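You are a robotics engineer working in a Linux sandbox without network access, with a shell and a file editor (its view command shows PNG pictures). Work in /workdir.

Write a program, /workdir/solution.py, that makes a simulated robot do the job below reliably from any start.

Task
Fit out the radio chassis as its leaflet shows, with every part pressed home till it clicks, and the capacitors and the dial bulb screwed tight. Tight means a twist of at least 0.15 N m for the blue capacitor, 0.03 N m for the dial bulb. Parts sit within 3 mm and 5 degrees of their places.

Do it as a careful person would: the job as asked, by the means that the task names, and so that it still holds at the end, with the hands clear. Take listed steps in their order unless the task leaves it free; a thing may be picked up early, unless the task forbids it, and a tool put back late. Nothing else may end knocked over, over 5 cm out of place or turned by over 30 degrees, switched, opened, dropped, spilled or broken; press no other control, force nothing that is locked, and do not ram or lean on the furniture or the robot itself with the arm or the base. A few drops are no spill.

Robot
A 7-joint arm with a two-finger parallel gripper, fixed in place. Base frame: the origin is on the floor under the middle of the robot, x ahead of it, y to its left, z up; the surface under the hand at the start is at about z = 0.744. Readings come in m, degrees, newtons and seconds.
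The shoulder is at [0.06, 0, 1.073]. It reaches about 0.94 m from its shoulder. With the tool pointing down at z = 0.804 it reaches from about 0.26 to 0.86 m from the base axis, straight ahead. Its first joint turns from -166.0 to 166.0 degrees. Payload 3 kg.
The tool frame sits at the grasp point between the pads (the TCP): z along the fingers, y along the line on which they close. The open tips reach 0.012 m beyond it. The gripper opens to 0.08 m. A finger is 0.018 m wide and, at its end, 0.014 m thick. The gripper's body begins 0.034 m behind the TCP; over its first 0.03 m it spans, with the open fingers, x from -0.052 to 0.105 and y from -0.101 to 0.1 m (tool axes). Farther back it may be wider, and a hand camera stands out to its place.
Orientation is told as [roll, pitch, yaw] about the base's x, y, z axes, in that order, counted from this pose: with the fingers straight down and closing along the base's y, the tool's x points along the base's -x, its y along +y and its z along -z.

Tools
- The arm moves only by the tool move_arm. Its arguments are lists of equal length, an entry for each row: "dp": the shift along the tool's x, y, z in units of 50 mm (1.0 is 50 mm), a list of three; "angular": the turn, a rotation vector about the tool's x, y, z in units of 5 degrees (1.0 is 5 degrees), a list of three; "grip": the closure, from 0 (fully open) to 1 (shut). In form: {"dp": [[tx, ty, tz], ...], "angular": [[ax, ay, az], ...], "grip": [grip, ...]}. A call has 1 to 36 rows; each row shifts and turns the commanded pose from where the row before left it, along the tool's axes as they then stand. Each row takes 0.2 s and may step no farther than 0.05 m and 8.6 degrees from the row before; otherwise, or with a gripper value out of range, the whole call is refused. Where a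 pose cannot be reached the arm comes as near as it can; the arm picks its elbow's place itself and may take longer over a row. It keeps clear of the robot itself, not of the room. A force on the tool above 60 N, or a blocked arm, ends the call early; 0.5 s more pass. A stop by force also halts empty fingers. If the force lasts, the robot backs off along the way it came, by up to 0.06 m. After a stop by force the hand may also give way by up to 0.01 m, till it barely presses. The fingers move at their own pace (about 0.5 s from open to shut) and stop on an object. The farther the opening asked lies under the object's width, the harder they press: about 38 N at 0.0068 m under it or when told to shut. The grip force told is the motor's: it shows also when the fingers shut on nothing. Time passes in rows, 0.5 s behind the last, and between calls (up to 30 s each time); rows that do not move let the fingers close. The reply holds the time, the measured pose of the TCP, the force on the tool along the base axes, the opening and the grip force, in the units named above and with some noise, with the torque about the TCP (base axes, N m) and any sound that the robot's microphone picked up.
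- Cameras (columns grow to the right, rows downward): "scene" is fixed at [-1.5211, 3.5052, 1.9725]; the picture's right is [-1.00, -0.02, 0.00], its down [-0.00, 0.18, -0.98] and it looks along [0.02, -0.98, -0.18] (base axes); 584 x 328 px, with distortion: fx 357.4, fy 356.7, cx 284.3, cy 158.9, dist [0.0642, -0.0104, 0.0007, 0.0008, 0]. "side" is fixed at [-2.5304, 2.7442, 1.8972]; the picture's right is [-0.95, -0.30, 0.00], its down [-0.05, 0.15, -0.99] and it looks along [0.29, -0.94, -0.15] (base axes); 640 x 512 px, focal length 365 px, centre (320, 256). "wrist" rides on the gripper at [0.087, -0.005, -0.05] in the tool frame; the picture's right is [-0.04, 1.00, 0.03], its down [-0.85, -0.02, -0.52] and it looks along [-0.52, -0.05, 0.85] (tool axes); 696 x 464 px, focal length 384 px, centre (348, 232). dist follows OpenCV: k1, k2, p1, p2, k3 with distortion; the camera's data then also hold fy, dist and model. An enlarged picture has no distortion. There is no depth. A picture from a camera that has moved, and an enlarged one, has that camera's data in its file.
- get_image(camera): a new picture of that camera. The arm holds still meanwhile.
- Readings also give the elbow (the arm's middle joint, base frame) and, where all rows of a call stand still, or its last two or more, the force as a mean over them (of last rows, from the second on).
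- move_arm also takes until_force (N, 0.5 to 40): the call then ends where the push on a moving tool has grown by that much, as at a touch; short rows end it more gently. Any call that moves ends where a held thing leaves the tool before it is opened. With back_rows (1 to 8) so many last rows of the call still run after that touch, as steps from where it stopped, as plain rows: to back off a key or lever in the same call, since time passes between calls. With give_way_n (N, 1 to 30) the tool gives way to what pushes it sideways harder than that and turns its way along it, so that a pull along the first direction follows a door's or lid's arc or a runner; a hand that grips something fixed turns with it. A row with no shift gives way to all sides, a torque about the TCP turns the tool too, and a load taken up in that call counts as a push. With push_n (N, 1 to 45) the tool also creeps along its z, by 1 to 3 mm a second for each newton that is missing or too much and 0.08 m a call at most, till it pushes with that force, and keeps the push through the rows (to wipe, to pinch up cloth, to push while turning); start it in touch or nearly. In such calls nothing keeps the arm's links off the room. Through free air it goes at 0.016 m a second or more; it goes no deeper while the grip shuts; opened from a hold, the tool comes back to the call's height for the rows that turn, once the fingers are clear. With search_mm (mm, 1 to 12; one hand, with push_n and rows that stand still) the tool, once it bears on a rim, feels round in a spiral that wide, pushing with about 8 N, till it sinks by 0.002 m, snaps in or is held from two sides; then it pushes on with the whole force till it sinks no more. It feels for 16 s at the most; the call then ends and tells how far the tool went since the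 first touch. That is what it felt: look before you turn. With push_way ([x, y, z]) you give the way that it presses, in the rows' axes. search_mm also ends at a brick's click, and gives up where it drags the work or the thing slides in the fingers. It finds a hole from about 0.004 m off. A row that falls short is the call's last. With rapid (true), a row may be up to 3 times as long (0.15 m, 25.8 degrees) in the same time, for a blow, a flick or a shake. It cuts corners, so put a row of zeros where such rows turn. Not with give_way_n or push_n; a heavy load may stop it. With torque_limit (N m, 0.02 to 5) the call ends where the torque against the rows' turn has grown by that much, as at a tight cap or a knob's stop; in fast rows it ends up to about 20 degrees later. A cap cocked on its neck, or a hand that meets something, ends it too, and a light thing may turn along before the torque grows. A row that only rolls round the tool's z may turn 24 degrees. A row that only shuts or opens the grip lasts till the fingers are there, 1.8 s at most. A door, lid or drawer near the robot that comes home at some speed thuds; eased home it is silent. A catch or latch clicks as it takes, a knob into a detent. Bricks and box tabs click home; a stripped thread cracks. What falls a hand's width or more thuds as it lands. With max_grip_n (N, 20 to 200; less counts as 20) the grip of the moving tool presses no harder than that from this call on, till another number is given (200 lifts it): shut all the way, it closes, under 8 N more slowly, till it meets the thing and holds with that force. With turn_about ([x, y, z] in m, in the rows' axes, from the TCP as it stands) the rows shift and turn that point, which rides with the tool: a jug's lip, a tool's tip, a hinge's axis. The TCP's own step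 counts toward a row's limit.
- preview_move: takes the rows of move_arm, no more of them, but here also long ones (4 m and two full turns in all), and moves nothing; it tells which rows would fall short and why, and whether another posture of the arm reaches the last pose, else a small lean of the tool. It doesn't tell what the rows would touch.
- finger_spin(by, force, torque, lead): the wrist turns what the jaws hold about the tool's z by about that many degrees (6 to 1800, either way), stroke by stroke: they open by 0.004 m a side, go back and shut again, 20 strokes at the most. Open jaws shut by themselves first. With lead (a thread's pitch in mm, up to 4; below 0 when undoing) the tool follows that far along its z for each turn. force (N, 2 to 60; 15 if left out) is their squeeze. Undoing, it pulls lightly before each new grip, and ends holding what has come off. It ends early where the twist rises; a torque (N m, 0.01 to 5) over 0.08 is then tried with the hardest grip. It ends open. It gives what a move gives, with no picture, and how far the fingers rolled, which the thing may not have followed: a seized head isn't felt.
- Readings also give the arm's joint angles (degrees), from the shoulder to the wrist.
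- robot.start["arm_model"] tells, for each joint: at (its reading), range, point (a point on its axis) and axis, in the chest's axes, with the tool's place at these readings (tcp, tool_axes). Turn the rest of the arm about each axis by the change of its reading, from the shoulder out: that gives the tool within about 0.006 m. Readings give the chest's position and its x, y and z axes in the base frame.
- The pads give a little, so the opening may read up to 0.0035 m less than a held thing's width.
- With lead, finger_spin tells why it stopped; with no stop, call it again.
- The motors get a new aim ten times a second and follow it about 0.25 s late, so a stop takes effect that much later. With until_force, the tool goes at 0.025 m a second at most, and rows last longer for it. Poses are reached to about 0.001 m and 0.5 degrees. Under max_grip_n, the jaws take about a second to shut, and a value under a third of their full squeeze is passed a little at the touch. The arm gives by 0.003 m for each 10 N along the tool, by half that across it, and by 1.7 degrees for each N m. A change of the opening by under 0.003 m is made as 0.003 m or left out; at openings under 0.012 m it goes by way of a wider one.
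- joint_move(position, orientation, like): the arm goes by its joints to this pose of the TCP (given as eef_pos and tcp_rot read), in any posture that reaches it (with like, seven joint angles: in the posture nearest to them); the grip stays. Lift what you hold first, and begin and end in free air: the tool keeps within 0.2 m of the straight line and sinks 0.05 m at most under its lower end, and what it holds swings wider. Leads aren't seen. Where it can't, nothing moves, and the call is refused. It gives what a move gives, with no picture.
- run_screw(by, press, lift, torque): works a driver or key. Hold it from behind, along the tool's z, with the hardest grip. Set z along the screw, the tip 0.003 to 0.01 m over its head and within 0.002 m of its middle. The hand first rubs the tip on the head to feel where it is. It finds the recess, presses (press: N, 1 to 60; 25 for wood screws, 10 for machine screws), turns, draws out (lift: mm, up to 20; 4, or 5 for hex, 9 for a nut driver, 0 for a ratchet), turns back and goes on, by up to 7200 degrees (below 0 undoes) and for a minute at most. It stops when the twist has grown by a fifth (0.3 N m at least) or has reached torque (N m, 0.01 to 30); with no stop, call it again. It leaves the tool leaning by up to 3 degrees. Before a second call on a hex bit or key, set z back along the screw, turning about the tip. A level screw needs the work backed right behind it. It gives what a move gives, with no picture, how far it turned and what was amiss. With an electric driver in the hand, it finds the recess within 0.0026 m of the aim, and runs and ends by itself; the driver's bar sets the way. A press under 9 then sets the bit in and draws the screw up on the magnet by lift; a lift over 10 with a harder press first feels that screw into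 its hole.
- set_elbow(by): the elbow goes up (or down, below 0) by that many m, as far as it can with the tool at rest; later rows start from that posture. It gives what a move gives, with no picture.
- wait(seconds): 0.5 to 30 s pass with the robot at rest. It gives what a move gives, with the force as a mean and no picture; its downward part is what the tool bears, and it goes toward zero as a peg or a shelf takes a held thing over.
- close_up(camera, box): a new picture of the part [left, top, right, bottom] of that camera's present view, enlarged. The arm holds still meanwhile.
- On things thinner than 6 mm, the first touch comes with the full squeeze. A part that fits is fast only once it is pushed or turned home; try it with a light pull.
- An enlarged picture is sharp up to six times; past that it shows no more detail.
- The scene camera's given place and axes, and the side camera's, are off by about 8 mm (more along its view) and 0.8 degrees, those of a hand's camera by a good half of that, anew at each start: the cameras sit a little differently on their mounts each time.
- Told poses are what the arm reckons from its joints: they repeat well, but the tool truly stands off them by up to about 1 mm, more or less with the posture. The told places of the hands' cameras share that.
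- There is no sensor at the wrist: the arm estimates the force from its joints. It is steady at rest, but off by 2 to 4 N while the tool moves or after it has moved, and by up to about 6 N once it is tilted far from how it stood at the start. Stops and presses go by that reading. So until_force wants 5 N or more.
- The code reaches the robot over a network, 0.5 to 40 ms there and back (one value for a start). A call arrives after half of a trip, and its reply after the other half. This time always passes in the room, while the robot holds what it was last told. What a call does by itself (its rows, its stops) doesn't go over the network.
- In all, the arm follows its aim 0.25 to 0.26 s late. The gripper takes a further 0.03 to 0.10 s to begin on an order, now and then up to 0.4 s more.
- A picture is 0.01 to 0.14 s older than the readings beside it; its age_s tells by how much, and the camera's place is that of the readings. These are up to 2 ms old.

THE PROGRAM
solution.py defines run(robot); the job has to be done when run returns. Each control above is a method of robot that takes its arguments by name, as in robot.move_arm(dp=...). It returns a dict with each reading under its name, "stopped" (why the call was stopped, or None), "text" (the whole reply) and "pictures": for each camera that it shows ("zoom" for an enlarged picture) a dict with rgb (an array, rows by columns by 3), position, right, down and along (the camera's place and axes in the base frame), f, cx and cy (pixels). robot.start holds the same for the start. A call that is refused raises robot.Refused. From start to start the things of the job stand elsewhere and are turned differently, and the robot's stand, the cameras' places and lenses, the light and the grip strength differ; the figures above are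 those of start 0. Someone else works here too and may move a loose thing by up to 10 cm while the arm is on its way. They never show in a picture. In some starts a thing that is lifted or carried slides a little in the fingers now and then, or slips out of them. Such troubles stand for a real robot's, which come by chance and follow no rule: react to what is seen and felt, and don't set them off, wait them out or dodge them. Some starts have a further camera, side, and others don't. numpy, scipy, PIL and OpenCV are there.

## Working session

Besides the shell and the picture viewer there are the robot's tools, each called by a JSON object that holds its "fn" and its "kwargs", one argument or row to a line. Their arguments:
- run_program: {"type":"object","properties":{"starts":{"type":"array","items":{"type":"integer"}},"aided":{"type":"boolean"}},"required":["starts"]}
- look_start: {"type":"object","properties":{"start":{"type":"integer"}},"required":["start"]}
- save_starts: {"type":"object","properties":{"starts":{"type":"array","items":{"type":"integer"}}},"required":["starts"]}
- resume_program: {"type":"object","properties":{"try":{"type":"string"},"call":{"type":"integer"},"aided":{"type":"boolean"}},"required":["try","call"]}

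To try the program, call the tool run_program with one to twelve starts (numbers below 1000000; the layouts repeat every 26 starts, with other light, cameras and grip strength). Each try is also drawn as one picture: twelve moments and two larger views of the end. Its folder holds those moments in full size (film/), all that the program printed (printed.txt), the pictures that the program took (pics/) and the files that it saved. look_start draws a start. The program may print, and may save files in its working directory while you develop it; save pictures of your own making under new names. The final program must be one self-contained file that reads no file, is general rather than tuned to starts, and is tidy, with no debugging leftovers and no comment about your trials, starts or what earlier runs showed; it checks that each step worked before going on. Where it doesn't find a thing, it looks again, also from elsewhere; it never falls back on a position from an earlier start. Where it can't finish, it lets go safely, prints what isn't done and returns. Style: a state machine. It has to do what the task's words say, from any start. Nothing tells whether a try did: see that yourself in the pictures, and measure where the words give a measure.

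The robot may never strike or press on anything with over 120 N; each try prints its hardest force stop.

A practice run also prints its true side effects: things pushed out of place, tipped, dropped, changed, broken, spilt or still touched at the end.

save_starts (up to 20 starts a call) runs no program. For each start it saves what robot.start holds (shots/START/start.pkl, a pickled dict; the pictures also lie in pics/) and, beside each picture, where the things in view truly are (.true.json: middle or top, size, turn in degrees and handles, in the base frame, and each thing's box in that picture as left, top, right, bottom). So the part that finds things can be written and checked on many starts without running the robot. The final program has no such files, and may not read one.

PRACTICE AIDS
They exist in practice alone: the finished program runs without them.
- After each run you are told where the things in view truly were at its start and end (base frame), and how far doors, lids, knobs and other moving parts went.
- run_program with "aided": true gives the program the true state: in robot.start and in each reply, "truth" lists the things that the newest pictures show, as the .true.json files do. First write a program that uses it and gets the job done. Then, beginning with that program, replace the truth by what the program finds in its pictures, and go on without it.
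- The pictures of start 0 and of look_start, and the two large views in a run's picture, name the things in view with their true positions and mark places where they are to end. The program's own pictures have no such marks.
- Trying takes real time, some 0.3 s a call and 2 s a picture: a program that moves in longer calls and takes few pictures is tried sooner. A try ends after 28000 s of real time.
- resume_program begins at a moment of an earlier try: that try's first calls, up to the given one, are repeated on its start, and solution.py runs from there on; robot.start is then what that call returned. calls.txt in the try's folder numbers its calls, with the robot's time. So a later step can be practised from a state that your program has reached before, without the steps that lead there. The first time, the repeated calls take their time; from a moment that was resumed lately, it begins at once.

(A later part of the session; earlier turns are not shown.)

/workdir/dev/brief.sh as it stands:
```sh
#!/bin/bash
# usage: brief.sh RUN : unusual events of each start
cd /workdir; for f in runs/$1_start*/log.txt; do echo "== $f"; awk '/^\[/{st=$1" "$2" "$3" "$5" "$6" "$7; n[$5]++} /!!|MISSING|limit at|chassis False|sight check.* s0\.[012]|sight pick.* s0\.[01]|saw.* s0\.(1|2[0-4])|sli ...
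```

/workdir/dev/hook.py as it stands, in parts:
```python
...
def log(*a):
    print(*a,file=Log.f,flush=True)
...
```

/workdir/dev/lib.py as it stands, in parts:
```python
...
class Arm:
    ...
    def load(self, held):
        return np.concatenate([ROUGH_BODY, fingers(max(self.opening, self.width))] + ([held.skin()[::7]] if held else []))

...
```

{"fn": "run_program", "kwargs": {
  "starts": [59,66,67,68,69,70],
  "aided": true
}}

```text
start 59: the program ran to its end; ended at 2168 s after 1399 calls; force stops 0; side effects: none; picture: runs/035_start59/film.png
truly, at the start (base frame, m): radio chassis middle [0.644, -0.126, 0.795], turned 80.0 degrees; red valve middle [0.506, 0.17, 0.762], turned 172.0 degrees; small glass valve middle [0.531, 0.042, 0.756], turned 47.0 degrees; small glass valve middle [0.52, 0.105, 0.756], turned -49.0 degrees; screening can middle [0.462, -0.286, 0.762], turned 57.0 degrees; screening can middle [0.438, -0.41, 0.762], turned 162.0 degrees; screening can middle [0.737, -0.493, 0.762], turned -149.0 degrees; copper coil middle [0.502, -0.101, 0.761], turned 167.0 degrees; blue capacitor middle [0.382, -0.278, 0.76], turned 154.0 degrees; blue capacitor middle [0.783, -0.274, 0.76], turned -151.0 degrees; dial bulb middle [0.463, -0.215, 0.753], turned 122.0 degrees; white fuse middle [0.672, -0.377, 0.774], turned 90.0 degrees; black aerial rod middle [0.722, -0.377, 0.774], turned 90.0 degrees; parts holder middle [0.62, -0.377, 0.761], turned -90.0 degrees
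truly, at the end (base frame, m): radio chassis middle [0.641, -0.125, 0.795], turned 81.0 degrees; red valve middle [0.579, -0.126, 0.833], turned -153.0 degrees; gold valve middle [0.589, -0.072, 0.833], turned -139.0 degrees; grey valve middle [0.642, -0.12, 0.833], turned -164.0 degrees; small glass valve middle [0.701, -0.135, 0.82], turned -52.0 degrees; small glass valve middle [0.721, -0.016, 0.82], turned -26.0 degrees; screening can middle [0.7, -0.135, 0.821], turned 156.0 degrees; screening can middle [0.72, -0.016, 0.821], turned -42.0 degrees; copper coil middle [0.71, -0.076, 0.822], turned -158.0 degrees; blue capacitor middle [0.652, -0.062, 0.826], turned -100.0 degrees; blue capacitor middle [0.661, -0.004, 0.826], turned 55.0 degrees; dial bulb middle [0.632, -0.176, 0.808], turned 28.0 degrees; white fuse middle [0.623, -0.234, 0.805], turned 81.0 degrees; black aerial rod middle [0.565, -0.213, 0.842], turned 80.0 degrees; valve holder middle [0.708, 0.139, 0.754], turned -99.0 degrees; radio leaflet middle [0.947, -0.157, 0.889], turned -98.0 degrees
fuse: the fingers have not shut on it
fuse: the fingers have not shut on it
pick: the hand met something
capacitor: it is not seen between the fingers
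press: the part does not click
press: the part does not click
All parts are fitted.

start 66: the program ran to its end; ended at 731 s after 368 calls; force stops 0; side effects: none; picture: runs/035_start66/film.png
truly, at the start (base frame, m): radio chassis middle [0.582, -0.019, 0.784], turned -105.0 degrees; red valve middle [0.736, -0.003, 0.75], turned -158.0 degrees; grey valve middle [0.513, -0.269, 0.784], turned -179.0 degrees; gold valve middle [0.775, 0.105, 0.75], turned -111.0 degrees; small glass valve middle [0.468, 0.255, 0.744], turned -169.0 degrees; small glass valve middle [0.564, 0.346, 0.744], turned 173.0 degrees; small glass valve middle [0.814, 0.335, 0.744], turned -33.0 degrees; screening can middle [0.402, -0.253, 0.75], turned -2.0 degrees; screening can middle [0.651, 0.266, 0.775], turned 64.0 degrees; copper coil middle [0.425, 0.148, 0.75], turned 102.0 degrees; copper coil middle [0.478, 0.315, 0.75], turned 122.0 degrees; blue capacitor middle [0.854, -0.313, 0.748], turned 13.0 degrees; dial bulb middle [0.407, -0.035, 0.741], turned -133.0 degrees; white fuse middle [0.75, 0.221, 0.762], turned 81.0 degrees; black aerial rod middle [0.802, 0.212, 0.762], turned 81.0 degrees; parts holder middle [0.697, 0.23, 0.749], turned -99.0 degrees
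truly, at the end (base frame, m): radio chassis middle [0.582, -0.02, 0.784], turned -105.0 degrees; red valve middle [0.736, -0.003, 0.75], turned -158.0 degrees; grey valve middle [0.513, -0.269, 0.784], turned -179.0 degrees; screening can middle [0.644, 0.255, 0.775], turned 69.0 degrees; blue capacitor middle [0.922, -0.38, 0.748], turned -87.0 degrees; valve holder middle [0.62, -0.29, 0.742], turned -86.0 degrees; radio leaflet middle [0.931, 0.023, 0.861], turned -94.0 degrees
capacitor: it is not seen between the fingers
choose: the hand does not get at the capacitor
choose: the hand does not get at the capacitor
choose: the hand does not get at the capacitor
choose: the hand does not get at the capacitor
choose: the hand does not get at the capacitor
choose: the hand does not get at the capacitor
choose: the hand does not get at the capacitor
Not fitted: capacitor, gold valve, grey valve, red valve, glass valve, glass valve, glass valve, coil, coil, screening can, screening can, screening can

start 67: the program ran to its end; ended at 1975 s after 1245 calls; force stops 0; side effects: none; picture: runs/035_start67/film.png
truly, at the start (base frame, m): radio chassis middle [0.592, -0.043, 0.793], turned -83.0 degrees; red valve middle [0.421, 0.254, 0.761], turned 180.0 degrees; grey valve middle [0.416, 0.103, 0.761], turned 40.0 degrees; gold valve middle [0.513, 0.29, 0.761], turned 145.0 degrees; small glass valve middle [0.465, -0.124, 0.755], turned -54.0 degrees; small glass valve middle [0.78, 0.195, 0.755], turned -121.0 degrees; screening can middle [0.775, -0.167, 0.761], turned 8.0 degrees; screening can middle [0.827, -0.333, 0.761], turned -72.0 degrees; screening can middle [0.68, -0.477, 0.761], turned -151.0 degrees; copper coil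 middle [0.431, -0.052, 0.76], turned -177.0 degrees; copper coil middle [0.728, 0.108, 0.76], turned 26.0 degrees; blue capacitor middle [0.398, -0.189, 0.758], turned -36.0 degrees; dial bulb middle [0.529, -0.428, 0.752], turned 138.0 degrees; white fuse middle [0.692, -0.329, 0.772], turned 80.0 degrees; black aerial rod middle [0.741, -0.337, 0.772], turned 80.0 degrees; parts holder middle [0.641, -0.321, 0.76], turned -100.0 degrees
truly, at the end (base frame, m): radio chassis middle [0.589, -0.046, 0.793], turned -83.0 degrees; red valve middle [0.647, -0.028, 0.83], turned -15.0 degrees; grey valve middle [0.654, -0.081, 0.83], turned -31.0 degrees; gold valve middle [0.59, -0.05, 0.83], turned -134.0 degrees; small glass valve middle [0.53, -0.053, 0.818], turned -137.0 degrees; small glass valve middle [0.545, -0.171, 0.818], turned -174.0 degrees; screening can middle [0.516, 0.065, 0.819], turned -99.0 degrees; screening can middle [0.53, -0.053, 0.819], turned -109.0 degrees; screening can middle [0.544, -0.171, 0.819], turned 164.0 degrees; copper coil middle [0.537, -0.112, 0.82], turned -120.0 degrees; blue capacitor middle [0.604, -0.165, 0.823], turned -84.0 degrees; blue capacitor middle [0.597, -0.108, 0.823], turned 37.0 degrees; dial bulb middle [0.583, 0.005, 0.806], turned -38.0 degrees; black aerial rod middle [0.636, 0.058, 0.84], turned 97.0 degrees; parts holder middle [0.643, -0.321, 0.76], turned -100.0 degrees; radio leaflet middle [0.912, -0.041, 0.872], turned -86.0 degrees
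fuse: the fingers have not shut on it
pick: stopped in row 4: the held thing left the tool; the commanded pose is now the measured one
All parts are fitted.

start 68: the program ran to its end; ended at 1857 s after 1151 calls; force stops 0; side effects: none; picture: runs/035_start68/film.png
truly, at the start (base frame, m): radio chassis middle [0.666, -0.034, 0.786], turned -90.0 degrees; grey valve middle [0.531, 0.015, 0.753], turned 54.0 degrees; gold valve middle [0.826, 0.32, 0.752], turned -60.0 degrees; small glass valve middle [0.803, -0.041, 0.747], turned -42.0 degrees; screening can middle [0.67, -0.395, 0.752], turned 111.0 degrees; screening can middle [0.542, -0.275, 0.752], turned -91.0 degrees; screening can middle [0.842, -0.102, 0.752], turned -62.0 degrees; copper coil middle [0.481, 0.093, 0.752], turned -175.0 degrees; copper coil middle [0.856, 0.264, 0.752], turned -11.0 degrees; blue capacitor middle [0.526, -0.187, 0.75], turned 62.0 degrees; blue capacitor middle [0.47, -0.352, 0.75], turned 174.0 degrees; dial bulb middle [0.493, -0.091, 0.743], turned 55.0 degrees; white fuse middle [0.78, -0.279, 0.764], turned 85.0 degrees; black aerial rod middle [0.831, -0.283, 0.764], turned 85.0 degrees; parts holder middle [0.727, -0.274, 0.752], turned -95.0 degrees
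truly, at the end (base frame, m): radio chassis middle [0.665, -0.033, 0.786], turned -90.0 degrees; red valve middle [0.727, -0.022, 0.825], turned 0.0 degrees; grey valve middle [0.726, -0.078, 0.825], turned -60.0 degrees; gold valve middle [0.665, -0.038, 0.825], turned -53.0 degrees; small glass valve middle [0.603, 0.09, 0.812], turned -135.0 degrees; small glass valve middle [0.603, -0.033, 0.812], turned -91.0 degrees; screening can middle [0.603, 0.09, 0.813], turned -108.0 degrees; screening can middle [0.603, -0.034, 0.813], turned 0.0 degrees; screening can middle [0.604, -0.157, 0.813], turned 157.0 degrees; copper coil middle [0.603, 0.028, 0.814], turned -140.0 degrees; copper coil middle [0.603, -0.095, 0.814], turned -121.0 degrees; blue capacitor middle [0.665, -0.159, 0.818], turned -76.0 degrees; blue capacitor middle [0.665, -0.099, 0.818], turned 147.0 degrees; dial bulb middle [0.665, 0.019, 0.799], turned 77.0 degrees; white fuse middle [0.665, 0.08, 0.796], turned -90.0 degrees; black aerial rod middle [0.726, 0.068, 0.835], turned 90.0 degrees
press: the part does not click
press: the part does not click
All parts are fitted.

start 69: the program ran to its end; ended at 1811 s after 1115 calls; force stops 0; side effects: none; picture: runs/035_start69/film.png
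truly, at the start (base frame, m): radio chassis middle [0.593, 0.17, 0.783], turned -96.0 degrees; red valve middle [0.762, 0.29, 0.749], turned -75.0 degrees; grey valve middle [0.581, 0.504, 0.749], turned -22.0 degrees; gold valve middle [0.463, 0.465, 0.749], turned -84.0 degrees; small glass valve middle [0.477, 0.515, 0.743], turned 130.0 degrees; small glass valve middle [0.434, 0.328, 0.743], turned -96.0 degrees; small glass valve middle [0.714, 0.388, 0.77], turned -90.0 degrees; screening can middle [0.752, 0.028, 0.749], turned 139.0 degrees; copper coil middle [0.437, 0.14, 0.748], turned -125.0 degrees; copper coil middle [0.755, 0.177, 0.748], turned 168.0 degrees; blue capacitor middle [0.409, 0.02, 0.747], turned -113.0 degrees; blue capacitor middle [0.758, -0.196, 0.747], turned 58.0 degrees; white fuse middle [0.662, -0.089, 0.761], turned 82.0 degrees; black aerial rod middle [0.713, -0.096, 0.761], turned 82.0 degrees; valve holder middle [0.655, 0.416, 0.741], turned -88.0 degrees; parts holder middle [0.609, -0.082, 0.748], turned -98.0 degrees
truly, at the end (base frame, m): radio chassis middle [0.591, 0.17, 0.783], turned -96.0 degrees; small glass valve middle [0.53, 0.177, 0.809], turned 40.0 degrees; small glass valve middle [0.543, 0.3, 0.809], turned -60.0 degrees; screening can middle [0.543, 0.3, 0.81], turned -70.0 degrees; screening can middle [0.53, 0.177, 0.81], turned 68.0 degrees; screening can middle [0.516, 0.053, 0.81], turned 126.0 degrees; copper coil middle [0.523, 0.115, 0.811], turned -152.0 degrees; copper coil middle [0.537, 0.238, 0.811], turned -57.0 degrees; dial bulb middle [0.597, 0.223, 0.796], turned 41.0 degrees; white fuse middle [0.604, 0.284, 0.793], turned -96.0 degrees; valve holder middle [0.655, 0.416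, 0.741], turned -88.0 degrees; letter b block middle [0.652, 0.557, 0.745], turned -88.0 degrees; letter e block middle [0.524, 0.593, 0.745], turned -77.0 degrees; red locking wedge middle [0.721, 0.554, 0.75], turned -74.0 degrees
press: the part does not click
All parts are fitted.

start 70: the program ran to its end; ended at 1358 s after 972 calls; force stops 0; side effects: none; picture: runs/035_start70/film.png
truly, at the start (base frame, m): radio chassis middle [0.479, -0.117, 0.78], turned 161.0 degrees; red valve middle [0.473, 0.069, 0.746], turned 156.0 degrees; grey valve middle [0.794, 0.167, 0.746], turned -19.0 degrees; gold valve middle [0.521, 0.155, 0.746], turned -177.0 degrees; small glass valve middle [0.605, 0.186, 0.74], turned 125.0 degrees; small glass valve middle [0.783, -0.071, 0.74], turned 18.0 degrees; small glass valve middle [0.798, -0.202, 0.74], turned 102.0 degrees; screening can middle [0.408, -0.393, 0.746], turned -166.0 degrees; screening can middle [0.736, -0.156, 0.746], turned 2.0 degrees; copper coil middle [0.715, -0.228, 0.746], turned 4.0 degrees; copper coil middle [0.729, -0.084, 0.746], turned -108.0 degrees; blue capacitor middle [0.736, -0.309, 0.744], turned -107.0 degrees; dial bulb middle [0.683, -0.308, 0.737], turned 57.0 degrees; white fuse middle [0.702, -0.44, 0.758], turned 83.0 degrees; black aerial rod middle [0.754, -0.446, 0.758], turned 83.0 degrees
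truly, at the end (base frame, m): radio chassis middle [0.479, -0.117, 0.78], turned 161.0 degrees; red valve middle [0.473, 0.069, 0.746], turned 156.0 degrees; grey valve middle [0.794, 0.167, 0.746], turned -19.0 degrees; gold valve middle [0.521, 0.155, 0.746], turned -177.0 degrees; small glass valve middle [0.605, 0.186, 0.74], turned 125.0 degrees; copper coil middle [0.729, -0.084, 0.746], turned -108.0 degrees; white fuse middle [0.426, 0.268, 0.735], turned 180.0 degrees; letter e block middle [0.55, 0.258, 0.741], turned -111.0 degrees; letter l block middle [0.519, 0.364, 0.742], turned -114.0 degrees; letter b block middle [0.652, 0.234, 0.741], turned -101.0 degrees; letter s block middle [0.675, 0.333, 0.741], turned -65.0 degrees; red locking wedge middle [0.711, 0.221, 0.748], turned -86.0 degrees; valve holder middle [0.669, 0.092, 0.738], turned -93.0 degrees; iron type frame middle [0.615, 0.512, 0.74], turned -119.0 degrees
Not fitted: fuse, aerial rod, capacitor, capacitor, gold valve, grey valve, red valve, glass valve, glass valve, glass valve, coil, coil, screening can, screening can, screening can
```

```bash
cd /workdir; dev/brief.sh 035 130 | grep -v "SET_DOWN:"; cat runs/03[3-5]*/log.txt | grep -o "heard: [a-z ,]*" | sort | uniq -c
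```

```text
== runs/035_start59/log.txt
[508s #333 p94 PICK fuse | !! SETBACK the hand met something [ 0.668 -0.378 0.788] [-22. 55. -20. 80. 50. 59. 23.]
[790s #478 p120 PICK capacitor | sight pick capacitor s0.00 tilt 90 (true 90) err [-16.6 -57.3 0.2] off [ 0.1 -0. -0. ]
[1883s #1197 p241 PRESS screening can | !! SETBACK the part does not click [ 0.681 -0.255 0.846] [ -8. 39. -16. 98. 14. 44. -54.]
[2013s #1293 p256 PRESS screening can | !! SETBACK the part does not click [ 0.721 -0.017 0.846] [ -16. 37. 16. 101. -15. 43. -126
[2168s #1399 p272 cpu100] END 289 []
== runs/035_start66/log.txt
[350s #201 p53 INSERT fuse | held fuse s0.66 tilt 97 (true 25) err [ 1.3 -1.2 1.4] | prior [ 0.2 -0.9 -0.5] slid 4.5
[350s #201 p53 INSERT fuse | chassis False moved [0. 0. 0.] 0.0 err [ 1. -0.]
[372s #219 p55 CHECK fuse | chassis False moved [0. 0. 0.] 0.0 err [ 1. -0.]
[392s #235 p59 INSERT aerial rod | held aerial rod s0.67 tilt 88 (true 5) err [-0.3 -0.5 -1.9] | prior [ 0.3 -0.3 -0.2] slid 3.4
[596s #312 p74 PICK capacitor | sight pick capacitor s0.01 tilt 90 (true 90) err [-68. 65.4 0.3] off [-0.1 -0.3 0. ]
[606s #317 p75 INSPECT capacitor | !! SETBACK the hand does not get at the capacitor [ 0.769 -0.359 0.858] [-26. 51. -6. 80. 77. 3
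[621s #325 p77 INSPECT capacitor | !! SETBACK the hand does not get at the capacitor [ 0.839 -0.342 0.886] [ -27. 59. 6. 63. -6. 3
[645s #333 p79 INSPECT capacitor | !! SETBACK the hand does not get at the capacitor [ 0.839 -0.343 0.886] [ -27. 59. 5. 63. -5. 3
[662s #340 p81 INSPECT capacitor | !! SETBACK the hand does not get at the capacitor [ 0.839 -0.342 0.886] [ -27. 59. 4. 63. -4. 3
[679s #347 p83 INSPECT capacitor | !! SETBACK the hand does not get at the capacitor [ 0.838 -0.342 0.886] [ -27. 59. 6. 63. -6. 3
[696s #354 p85 INSPECT capacitor | !! SETBACK the hand does not get at the capacitor [ 0.839 -0.342 0.886] [ -27. 59. 5. 63. -5. 3
[713s #361 p87 INSPECT capacitor | !! SETBACK the hand does not get at the capacitor [ 0.838 -0.342 0.886] [ -28. 59. 6. 63. -7. 3
[731s #368 p89 cpu90] END 272 ['capacitor', 'gold valve', 'grey valve', 'red valve', 'glass valve', 'glass valve', 'glass valve', 
== runs/035_start67/log.txt
[493s #308 p76 PICK capacitor | !! SETBACK stopped in row 4: the held thing left the tool [ 0.423 -0.246 0.845] [-37. 8. 3. 149. -
[1072s #608 p131 INSERT red valve | held red valve s0.67 tilt 0 (true 1) err [-0.3 -0.3 0.5] | prior [-0.5 0. -3.3] slid 4.0
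[1975s #1245 p238 cpu85] END 293 []
== runs/035_start68/log.txt
[997s #541 p117 INSERT red valve | held red valve s0.72 tilt 0 (true 0) err [-0.7 -0.5 -0.5] | prior [-0.2 -0.4 -3.8] slid 3.2
[1072s #594 p126 SET_DOWN glass valve | held glass valve s0.65 tilt 1 (true 2) err [-2. -0.7 2.8] | prior [-1.6 -0.5 -1.4] slid 4.
[1650s #999 p197 PRESS screening can | !! SETBACK the part does not click [0.604 0.09 0.838] [ 1. 23. 8. 127. -6. 30. -20.]
[1673s #1016 p199 PRESS screening can | !! SETBACK the part does not click [ 0.604 -0.033 0.838] [ -8. 22. 4. 129. -2. 29. -36.]
[1857s #1151 p222 cpu108] END 285 []
== runs/035_start69/log.txt
[464s #277 p65 INSERT capacitor | held capacitor s0.78 tilt 0 (true 1) err [-1.3 0.2 -0.2] | prior [ -0.6 0.2 -15. ] slid 14.7
[1546s #932 p179 PRESS screening can | !! SETBACK the part does not click [0.544 0.301 0.834] [ 20. 26. 11. 123. -9. 32. -106.]
[1810s #1115 p208 cpu74] END 253 []
== runs/035_start70/log.txt
[1358s #972 p167 cpu59] END 291 ['fuse', 'aerial rod', 'capacitor', 'capacitor', 'gold valve', 'grey valve', 'red valve', 'glass v
      2 heard: pop
    176 heard: snap
      7 heard: snap 
      2 heard: thud 
```

```bash
cd /workdir; grep -h "grasp fuse\|heard: pop" runs/035_start70/log.txt | head -7 | cut -c1-200; echo; grep -B6 -A1 "heard: pop" runs/03[3-5]*/log.txt | sed 's/T \[[^]]*\]//; s/mean force: \[[^]]*\]//; s/  */ /g; s/runs.//; s/.log.txt//' | cut -c1-190; echo; for s in 59 67; do awk '/INSPECT fuse/{p=1} /INSERT fuse/{exit} p' runs/035_start$s/log.txt | grep -v "aerial\|found" | sed 's/T \[[^]]*\]//; s/mean force: \[[^]]*\]//; s/  */ /g' | cut -c1-150; done
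```

```text
   grasp fuse use2 c9.0 skew0 lean-0 roll-0 at [-0.  0. 10.] w9.7 open24 xyz [ 0.703 -0.439  0.758]
   grasp fuse use2 c9.8 skew0 lean-10 roll-0 at [-2. -0. 11.] w9.7 open24 xyz [0.427 0.267 0.735]
   grasp fuse use2 c9.7 skew0 lean10 roll-0 at [-2.  0. 11.] w9.7 open24 xyz [0.425 0.268 0.735]
   grasp fuse use2 c9.7 skew0 lean-10 roll-0 at [-2. -0. 11.] w9.7 open24 xyz [0.426 0.268 0.735]
   grasp fuse use2 c9.7 skew-0 lean10 roll-0 at [-2. -0. 11.] w9.7 open24 xyz [0.424 0.268 0.735]
   grasp fuse use2 c10.0 skew0 lean-10 roll-0 at [-2.  0. 12.] w9.7 open24 xyz [0.426 0.268 0.734]
   grasp fuse use2 c9.8 skew0 lean10 roll-0 at [-2.  0. 11.] w9.7 open24 xyz [0.425 0.268 0.735]

033_start19- chassis True moved [ 0. -0. -0.1] -0.02 err [ 0.2 -0.2]
033_start19- held aerial rod s0.67 tilt 90 (true 9) err [-0.7 -0.5 -0. ] | prior [-0.8 -0.4 0.3] slid 0.3
033_start19- chassis True moved [-0. 0.1 -0.1] -0.0 err [ 0.2 -0.2]
033_start19- #275 move_arm {'until_force': 7} [691. 263.2 844.9] F [-0.6, 1.6, 5.8] w 0.0084 | heard: snap
033_start19- short 0.5 aside [-0. 0.8]
033_start19-[435s #275 p69 cpu39] PRESS aerial rod
033_start19: #277 move_arm {} [691.5 262.4 844.9] F [0.7, 0.5, 1.8] w 0.0223 | / heard: pop
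033_start19-[438s #278 p69 cpu39] CHECK aerial rod
--
034_start57- #948 move_arm {'push_n': 26} [421.4 140.2 840.8] F [-4.1, 0.0, 29.0] w 0.0313 | 
034_start57- !! SETBACK the part does not click [0.421 0.14 0.841] [ 4. 8. 9. 147. 34. 45. -149.]
034_start57-[1524s #948 p183 cpu62] RECOVER screening can
034_start57- #949 move_arm {'until_force': 7} [420.5 141.7 840.2] F [-0.7, 2.8, -1.8] w 0.0313 | heard: snap / stopped in row 2: UF
034_start57- #951 move_arm {'until_force': 15} [420.3 140.6 840.1] F [-1.6, -3.2, 0.8] w 0.0313 | stopped in row 3: UF
034_start57-[1527s #951 p183 cpu62] INSERT screening can
034_start57: #952 move_arm {} [420.7 139.8 947.3] F [1.1, -2.3, -4.6] w 0.031 | heard: pop
034_start57- held screening can s0.71 tilt 0 (true 0) err [-0.7 -0.1 2.3] | prior [-0.4 -0.5 2. ] slid 0.1

[341s #198 p53 cpu34] INSPECT fuse
 saw fuse s0.60 tilt 90 (true 9) err [ 0.1 -1.4 0. ]
 grasp fuse use0 c3.7 skew-0 lean20 roll0 at [-5. 0. 11.] w9.4 open23 xyz [ 0.672 -0.378 0.774]
[349s #204 p55 cpu34] PICK fuse
 sight pick fuse s0.62 tilt 90 (true 9) err [ 1.2 -1.1 0.2] off [1. 0.3 0.2]
 #211 move_arm {} [ 672.1 -378.6 785.6] F [-0.8, 1.6, 2.4] w 0.0175 | 
[360s #213 p56 cpu35] INSPECT fuse
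 saw fuse s0.55 tilt 89 (true 9) err [-0.1 -1. 0.5]
 grasp fuse use0 c4.2 skew0 lean20 roll-0 at [-5. 0. 11.] w9.4 open23 xyz [ 0.672 -0.378 0.774]
[366s #219 p58 cpu35] PICK fuse
 sight pick fuse s0.82 tilt 89 (true 9) err [-0.8 -0.5 0.5] off [-0.6 0.5 -0. ]
 #226 move_arm {} [ 671.7 -377.2 785.5] F [0.9, 1.9, 2.8] w 0.0175 | 
[381s #228 p59 cpu35] SURVEY fuse
[487s #327 p92 cpu53] INSPECT fuse
 saw fuse s0.62 tilt 90 (true 9) err [ 0.3 -1.1 0.5]
 grasp fuse use0 c8.6 skew0 lean-20 roll14 at [-5. 0. 11.] w9.4 open16 xyz [ 0.671 -0.378 0.774]
[508s #333 p94 cpu54] PICK fuse
 #337 move_arm {'until_force': 7} [ 668.4 -377.5 788.3] F [0.0, 0.9, 3.5] w 0.0165 | stopped in row 6: UF
 !! SETBACK the hand met something [ 0.668 -0.378 0.788] [-22. 55. -20. 80. 50. 59. 23.]
[518s #337 p94 cpu54] RECOVER fuse
[520s #338 p94 cpu54] INSPECT fuse
 saw fuse s0.63 tilt 91 (true 9) err [-0.3 -1.1 -0.2]
 grasp fuse use0 c8.8 skew0 lean-20 roll14 at [-5. 0. 11.] w9.4 open16 xyz [ 0.672 -0.378 0.774]
[530s #345 p96 cpu55] PICK fuse
 #350 move_arm {} [ 675.4 -378.2 787.4] F [-1.1, 2.6, 4.0] w 0.0075 | 
[350s #204 p55 cpu35] INSPECT fuse
 saw fuse s0.44 tilt 91 (true 9) err [ 0.5 0.6 -1.4]
 grasp fuse use0 c3.9 skew0 lean20 roll0 at [ 5. 0. 11.] w9.3 open23 xyz [ 0.692 -0.328 0.771]
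[362s #210 p57 cpu35] PICK fuse
 sight pick fuse s0.42 tilt 91 (true 9) err [ 0.5 1.4 -1.1] off [0. 0.8 0.3]
 #217 move_arm {} [ 692.3 -327.9 782.8] F [1.0, -0.9, 1.2] w 0.017 | 
[373s #219 p58 cpu36] INSPECT fuse
 saw fuse s0.56 tilt 91 (true 9) err [ 0.3 -0.3 1. ]
 grasp fuse use0 c4.1 skew0 lean-20 roll0 at [-5. -0. 11.] w9.3 open23 xyz [ 0.692 -0.329 0.773]
[380s #225 p60 cpu36] PICK fuse
 sight pick fuse s0.65 tilt 91 (true 9) err [ 0.2 -0.4 1. ] off [-0.1 -0. 0.1]
 #232 move_arm {} [ 692.2 -330.5 784.5] F [1.0, -0.1, 0.5] w 0.0077 | 
```

```bash
cd /workdir; export OMP_NUM_THREADS=1; python3 dev/rl.py 035_start66 76 77 035_start70 5 8; python3 -c "
import pickle,numpy as np
m=pickle.load(open('runs/035_start66/log.pkl','rb'))['start']['arm_model']; print(m['range']); P=np.array(m['point']); print(np.linalg.norm(P[3]-P[1]),np.linalg.norm(P[5]-P[3]),np.linalg.norm(np.array(m['tcp'])-P[5]))"
```

```text
[[-164.0, 164.0], [-99.0, 99.0], [-164.0, 164.0], [6.0, 174.0], [-164.0, 164.0], [-33.0, 179.0], [-209.0, 119.0]]
0.3266148955574439 0.39279865071051356 0.2249808436289632
```

View /workdir/pics/m.png

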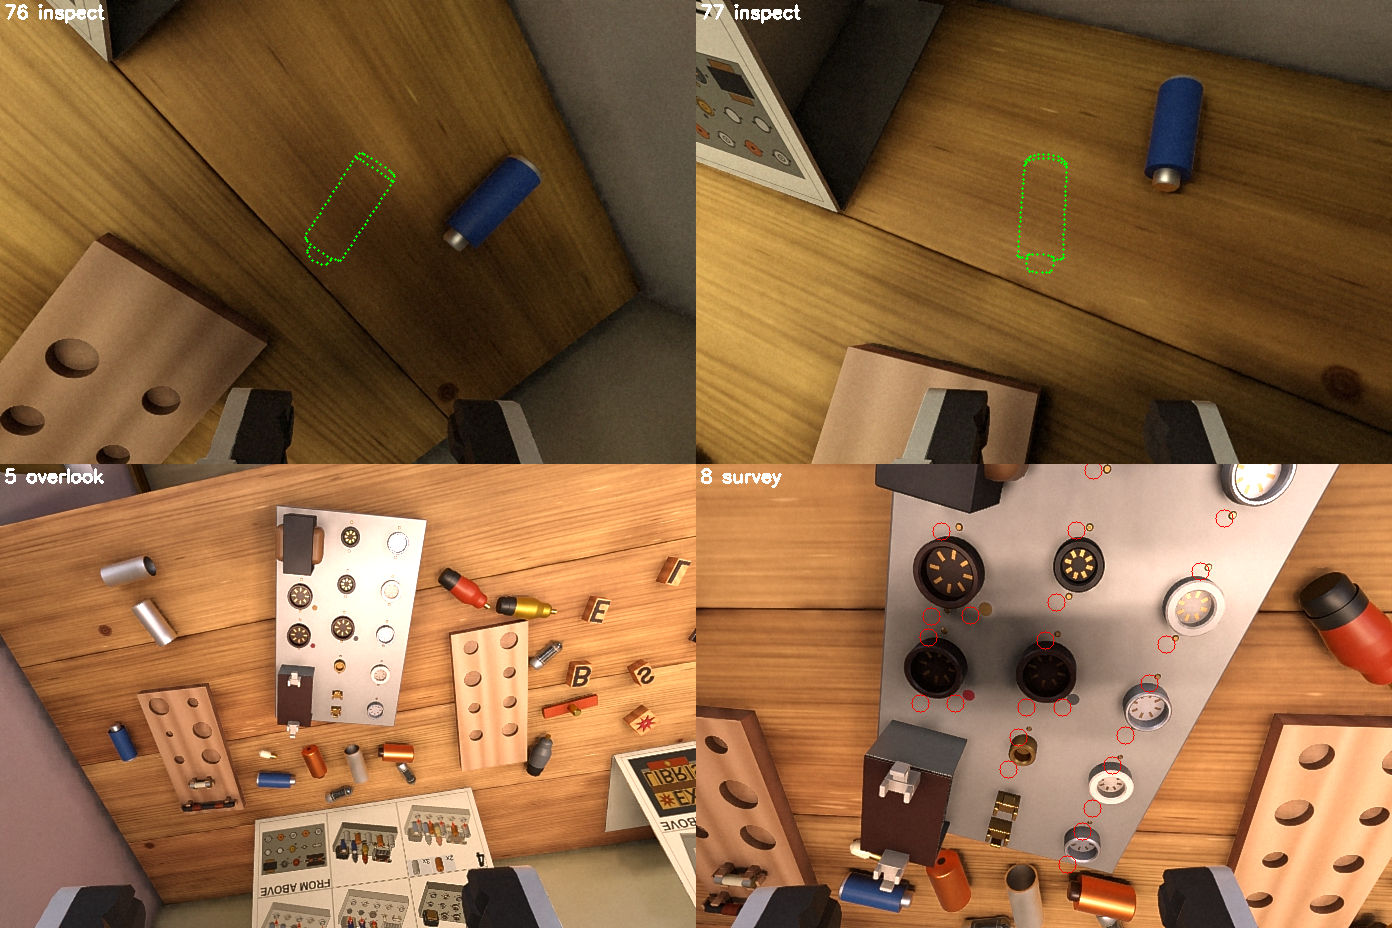

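```bash
cd /workdir && ls src dev runs | head -150 && wc -l src/*
```

```text
dev:
base.py
brief.sh
build.sh
cans.py
chk.py
e1.py
e2.py
e3.py
e4.py
e5.py
ed.py
hook.py
leaf.py
leaf2.py
lib.py
mont.py
p1.py
p2.py
p3.py
p4.py
p5.py
ph.py
pr.sh
q1.py
r1.py
rl.py
st.py
stress.py
t1.py
t10.py
t11.py
t12.py
t13.py
t14.py
t15.py
t16.py
t17.py
t18.py
t19.py
t2.py
t20.py
t21.py
t22.py
t23.py
t24.py
t25.py
t26.py
t27.py
t28.py
t29.py
t3.py
t30.py
t31.py
t32.py
t33.py
t4.py
t40.py
t41.py
t42.py
t43.py
t44.py
t45.py
t46.py
t47.py
t5.py
t6.py
t7.py
t8.py
t9.py
t_cal.py
util.py
x0.py
x1.py

runs:
021_start4
021_start9
022_start0
022_start4
022_start7
022_start9
023_start7
024_start7
025_start7
026_start7
027_start7
028_start7
029_start0
029_start1
029_start5
029_start9
030_start0
031_start0
032_start13
032_start3
032_start5
032_start8
033_start19
033_start2
033_start3
033_start5
034_start56
034_start57
034_start58
034_start62
034_start63
034_start64
035_start59
035_start66
035_start67
035_start68
035_start69
035_start70

src:
00_head.py
10_view.py
20_chassis.py
25_room.py
30_parts.py
40_scene.py
42_search.py
50_arm.py
60_plan.py
70_bench.py
80_job.py
    96 src/00_head.py
   147 src/10_view.py
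    88 src/20_chassis.py
   120 src/25_room.py
   235 src/30_parts.py
    78 src/40_scene.py
   178 src/42_search.py
   329 src/50_arm.py
   219 src/60_plan.py
   252 src/70_bench.py
   408 src/80_job.py
  2150 total
```

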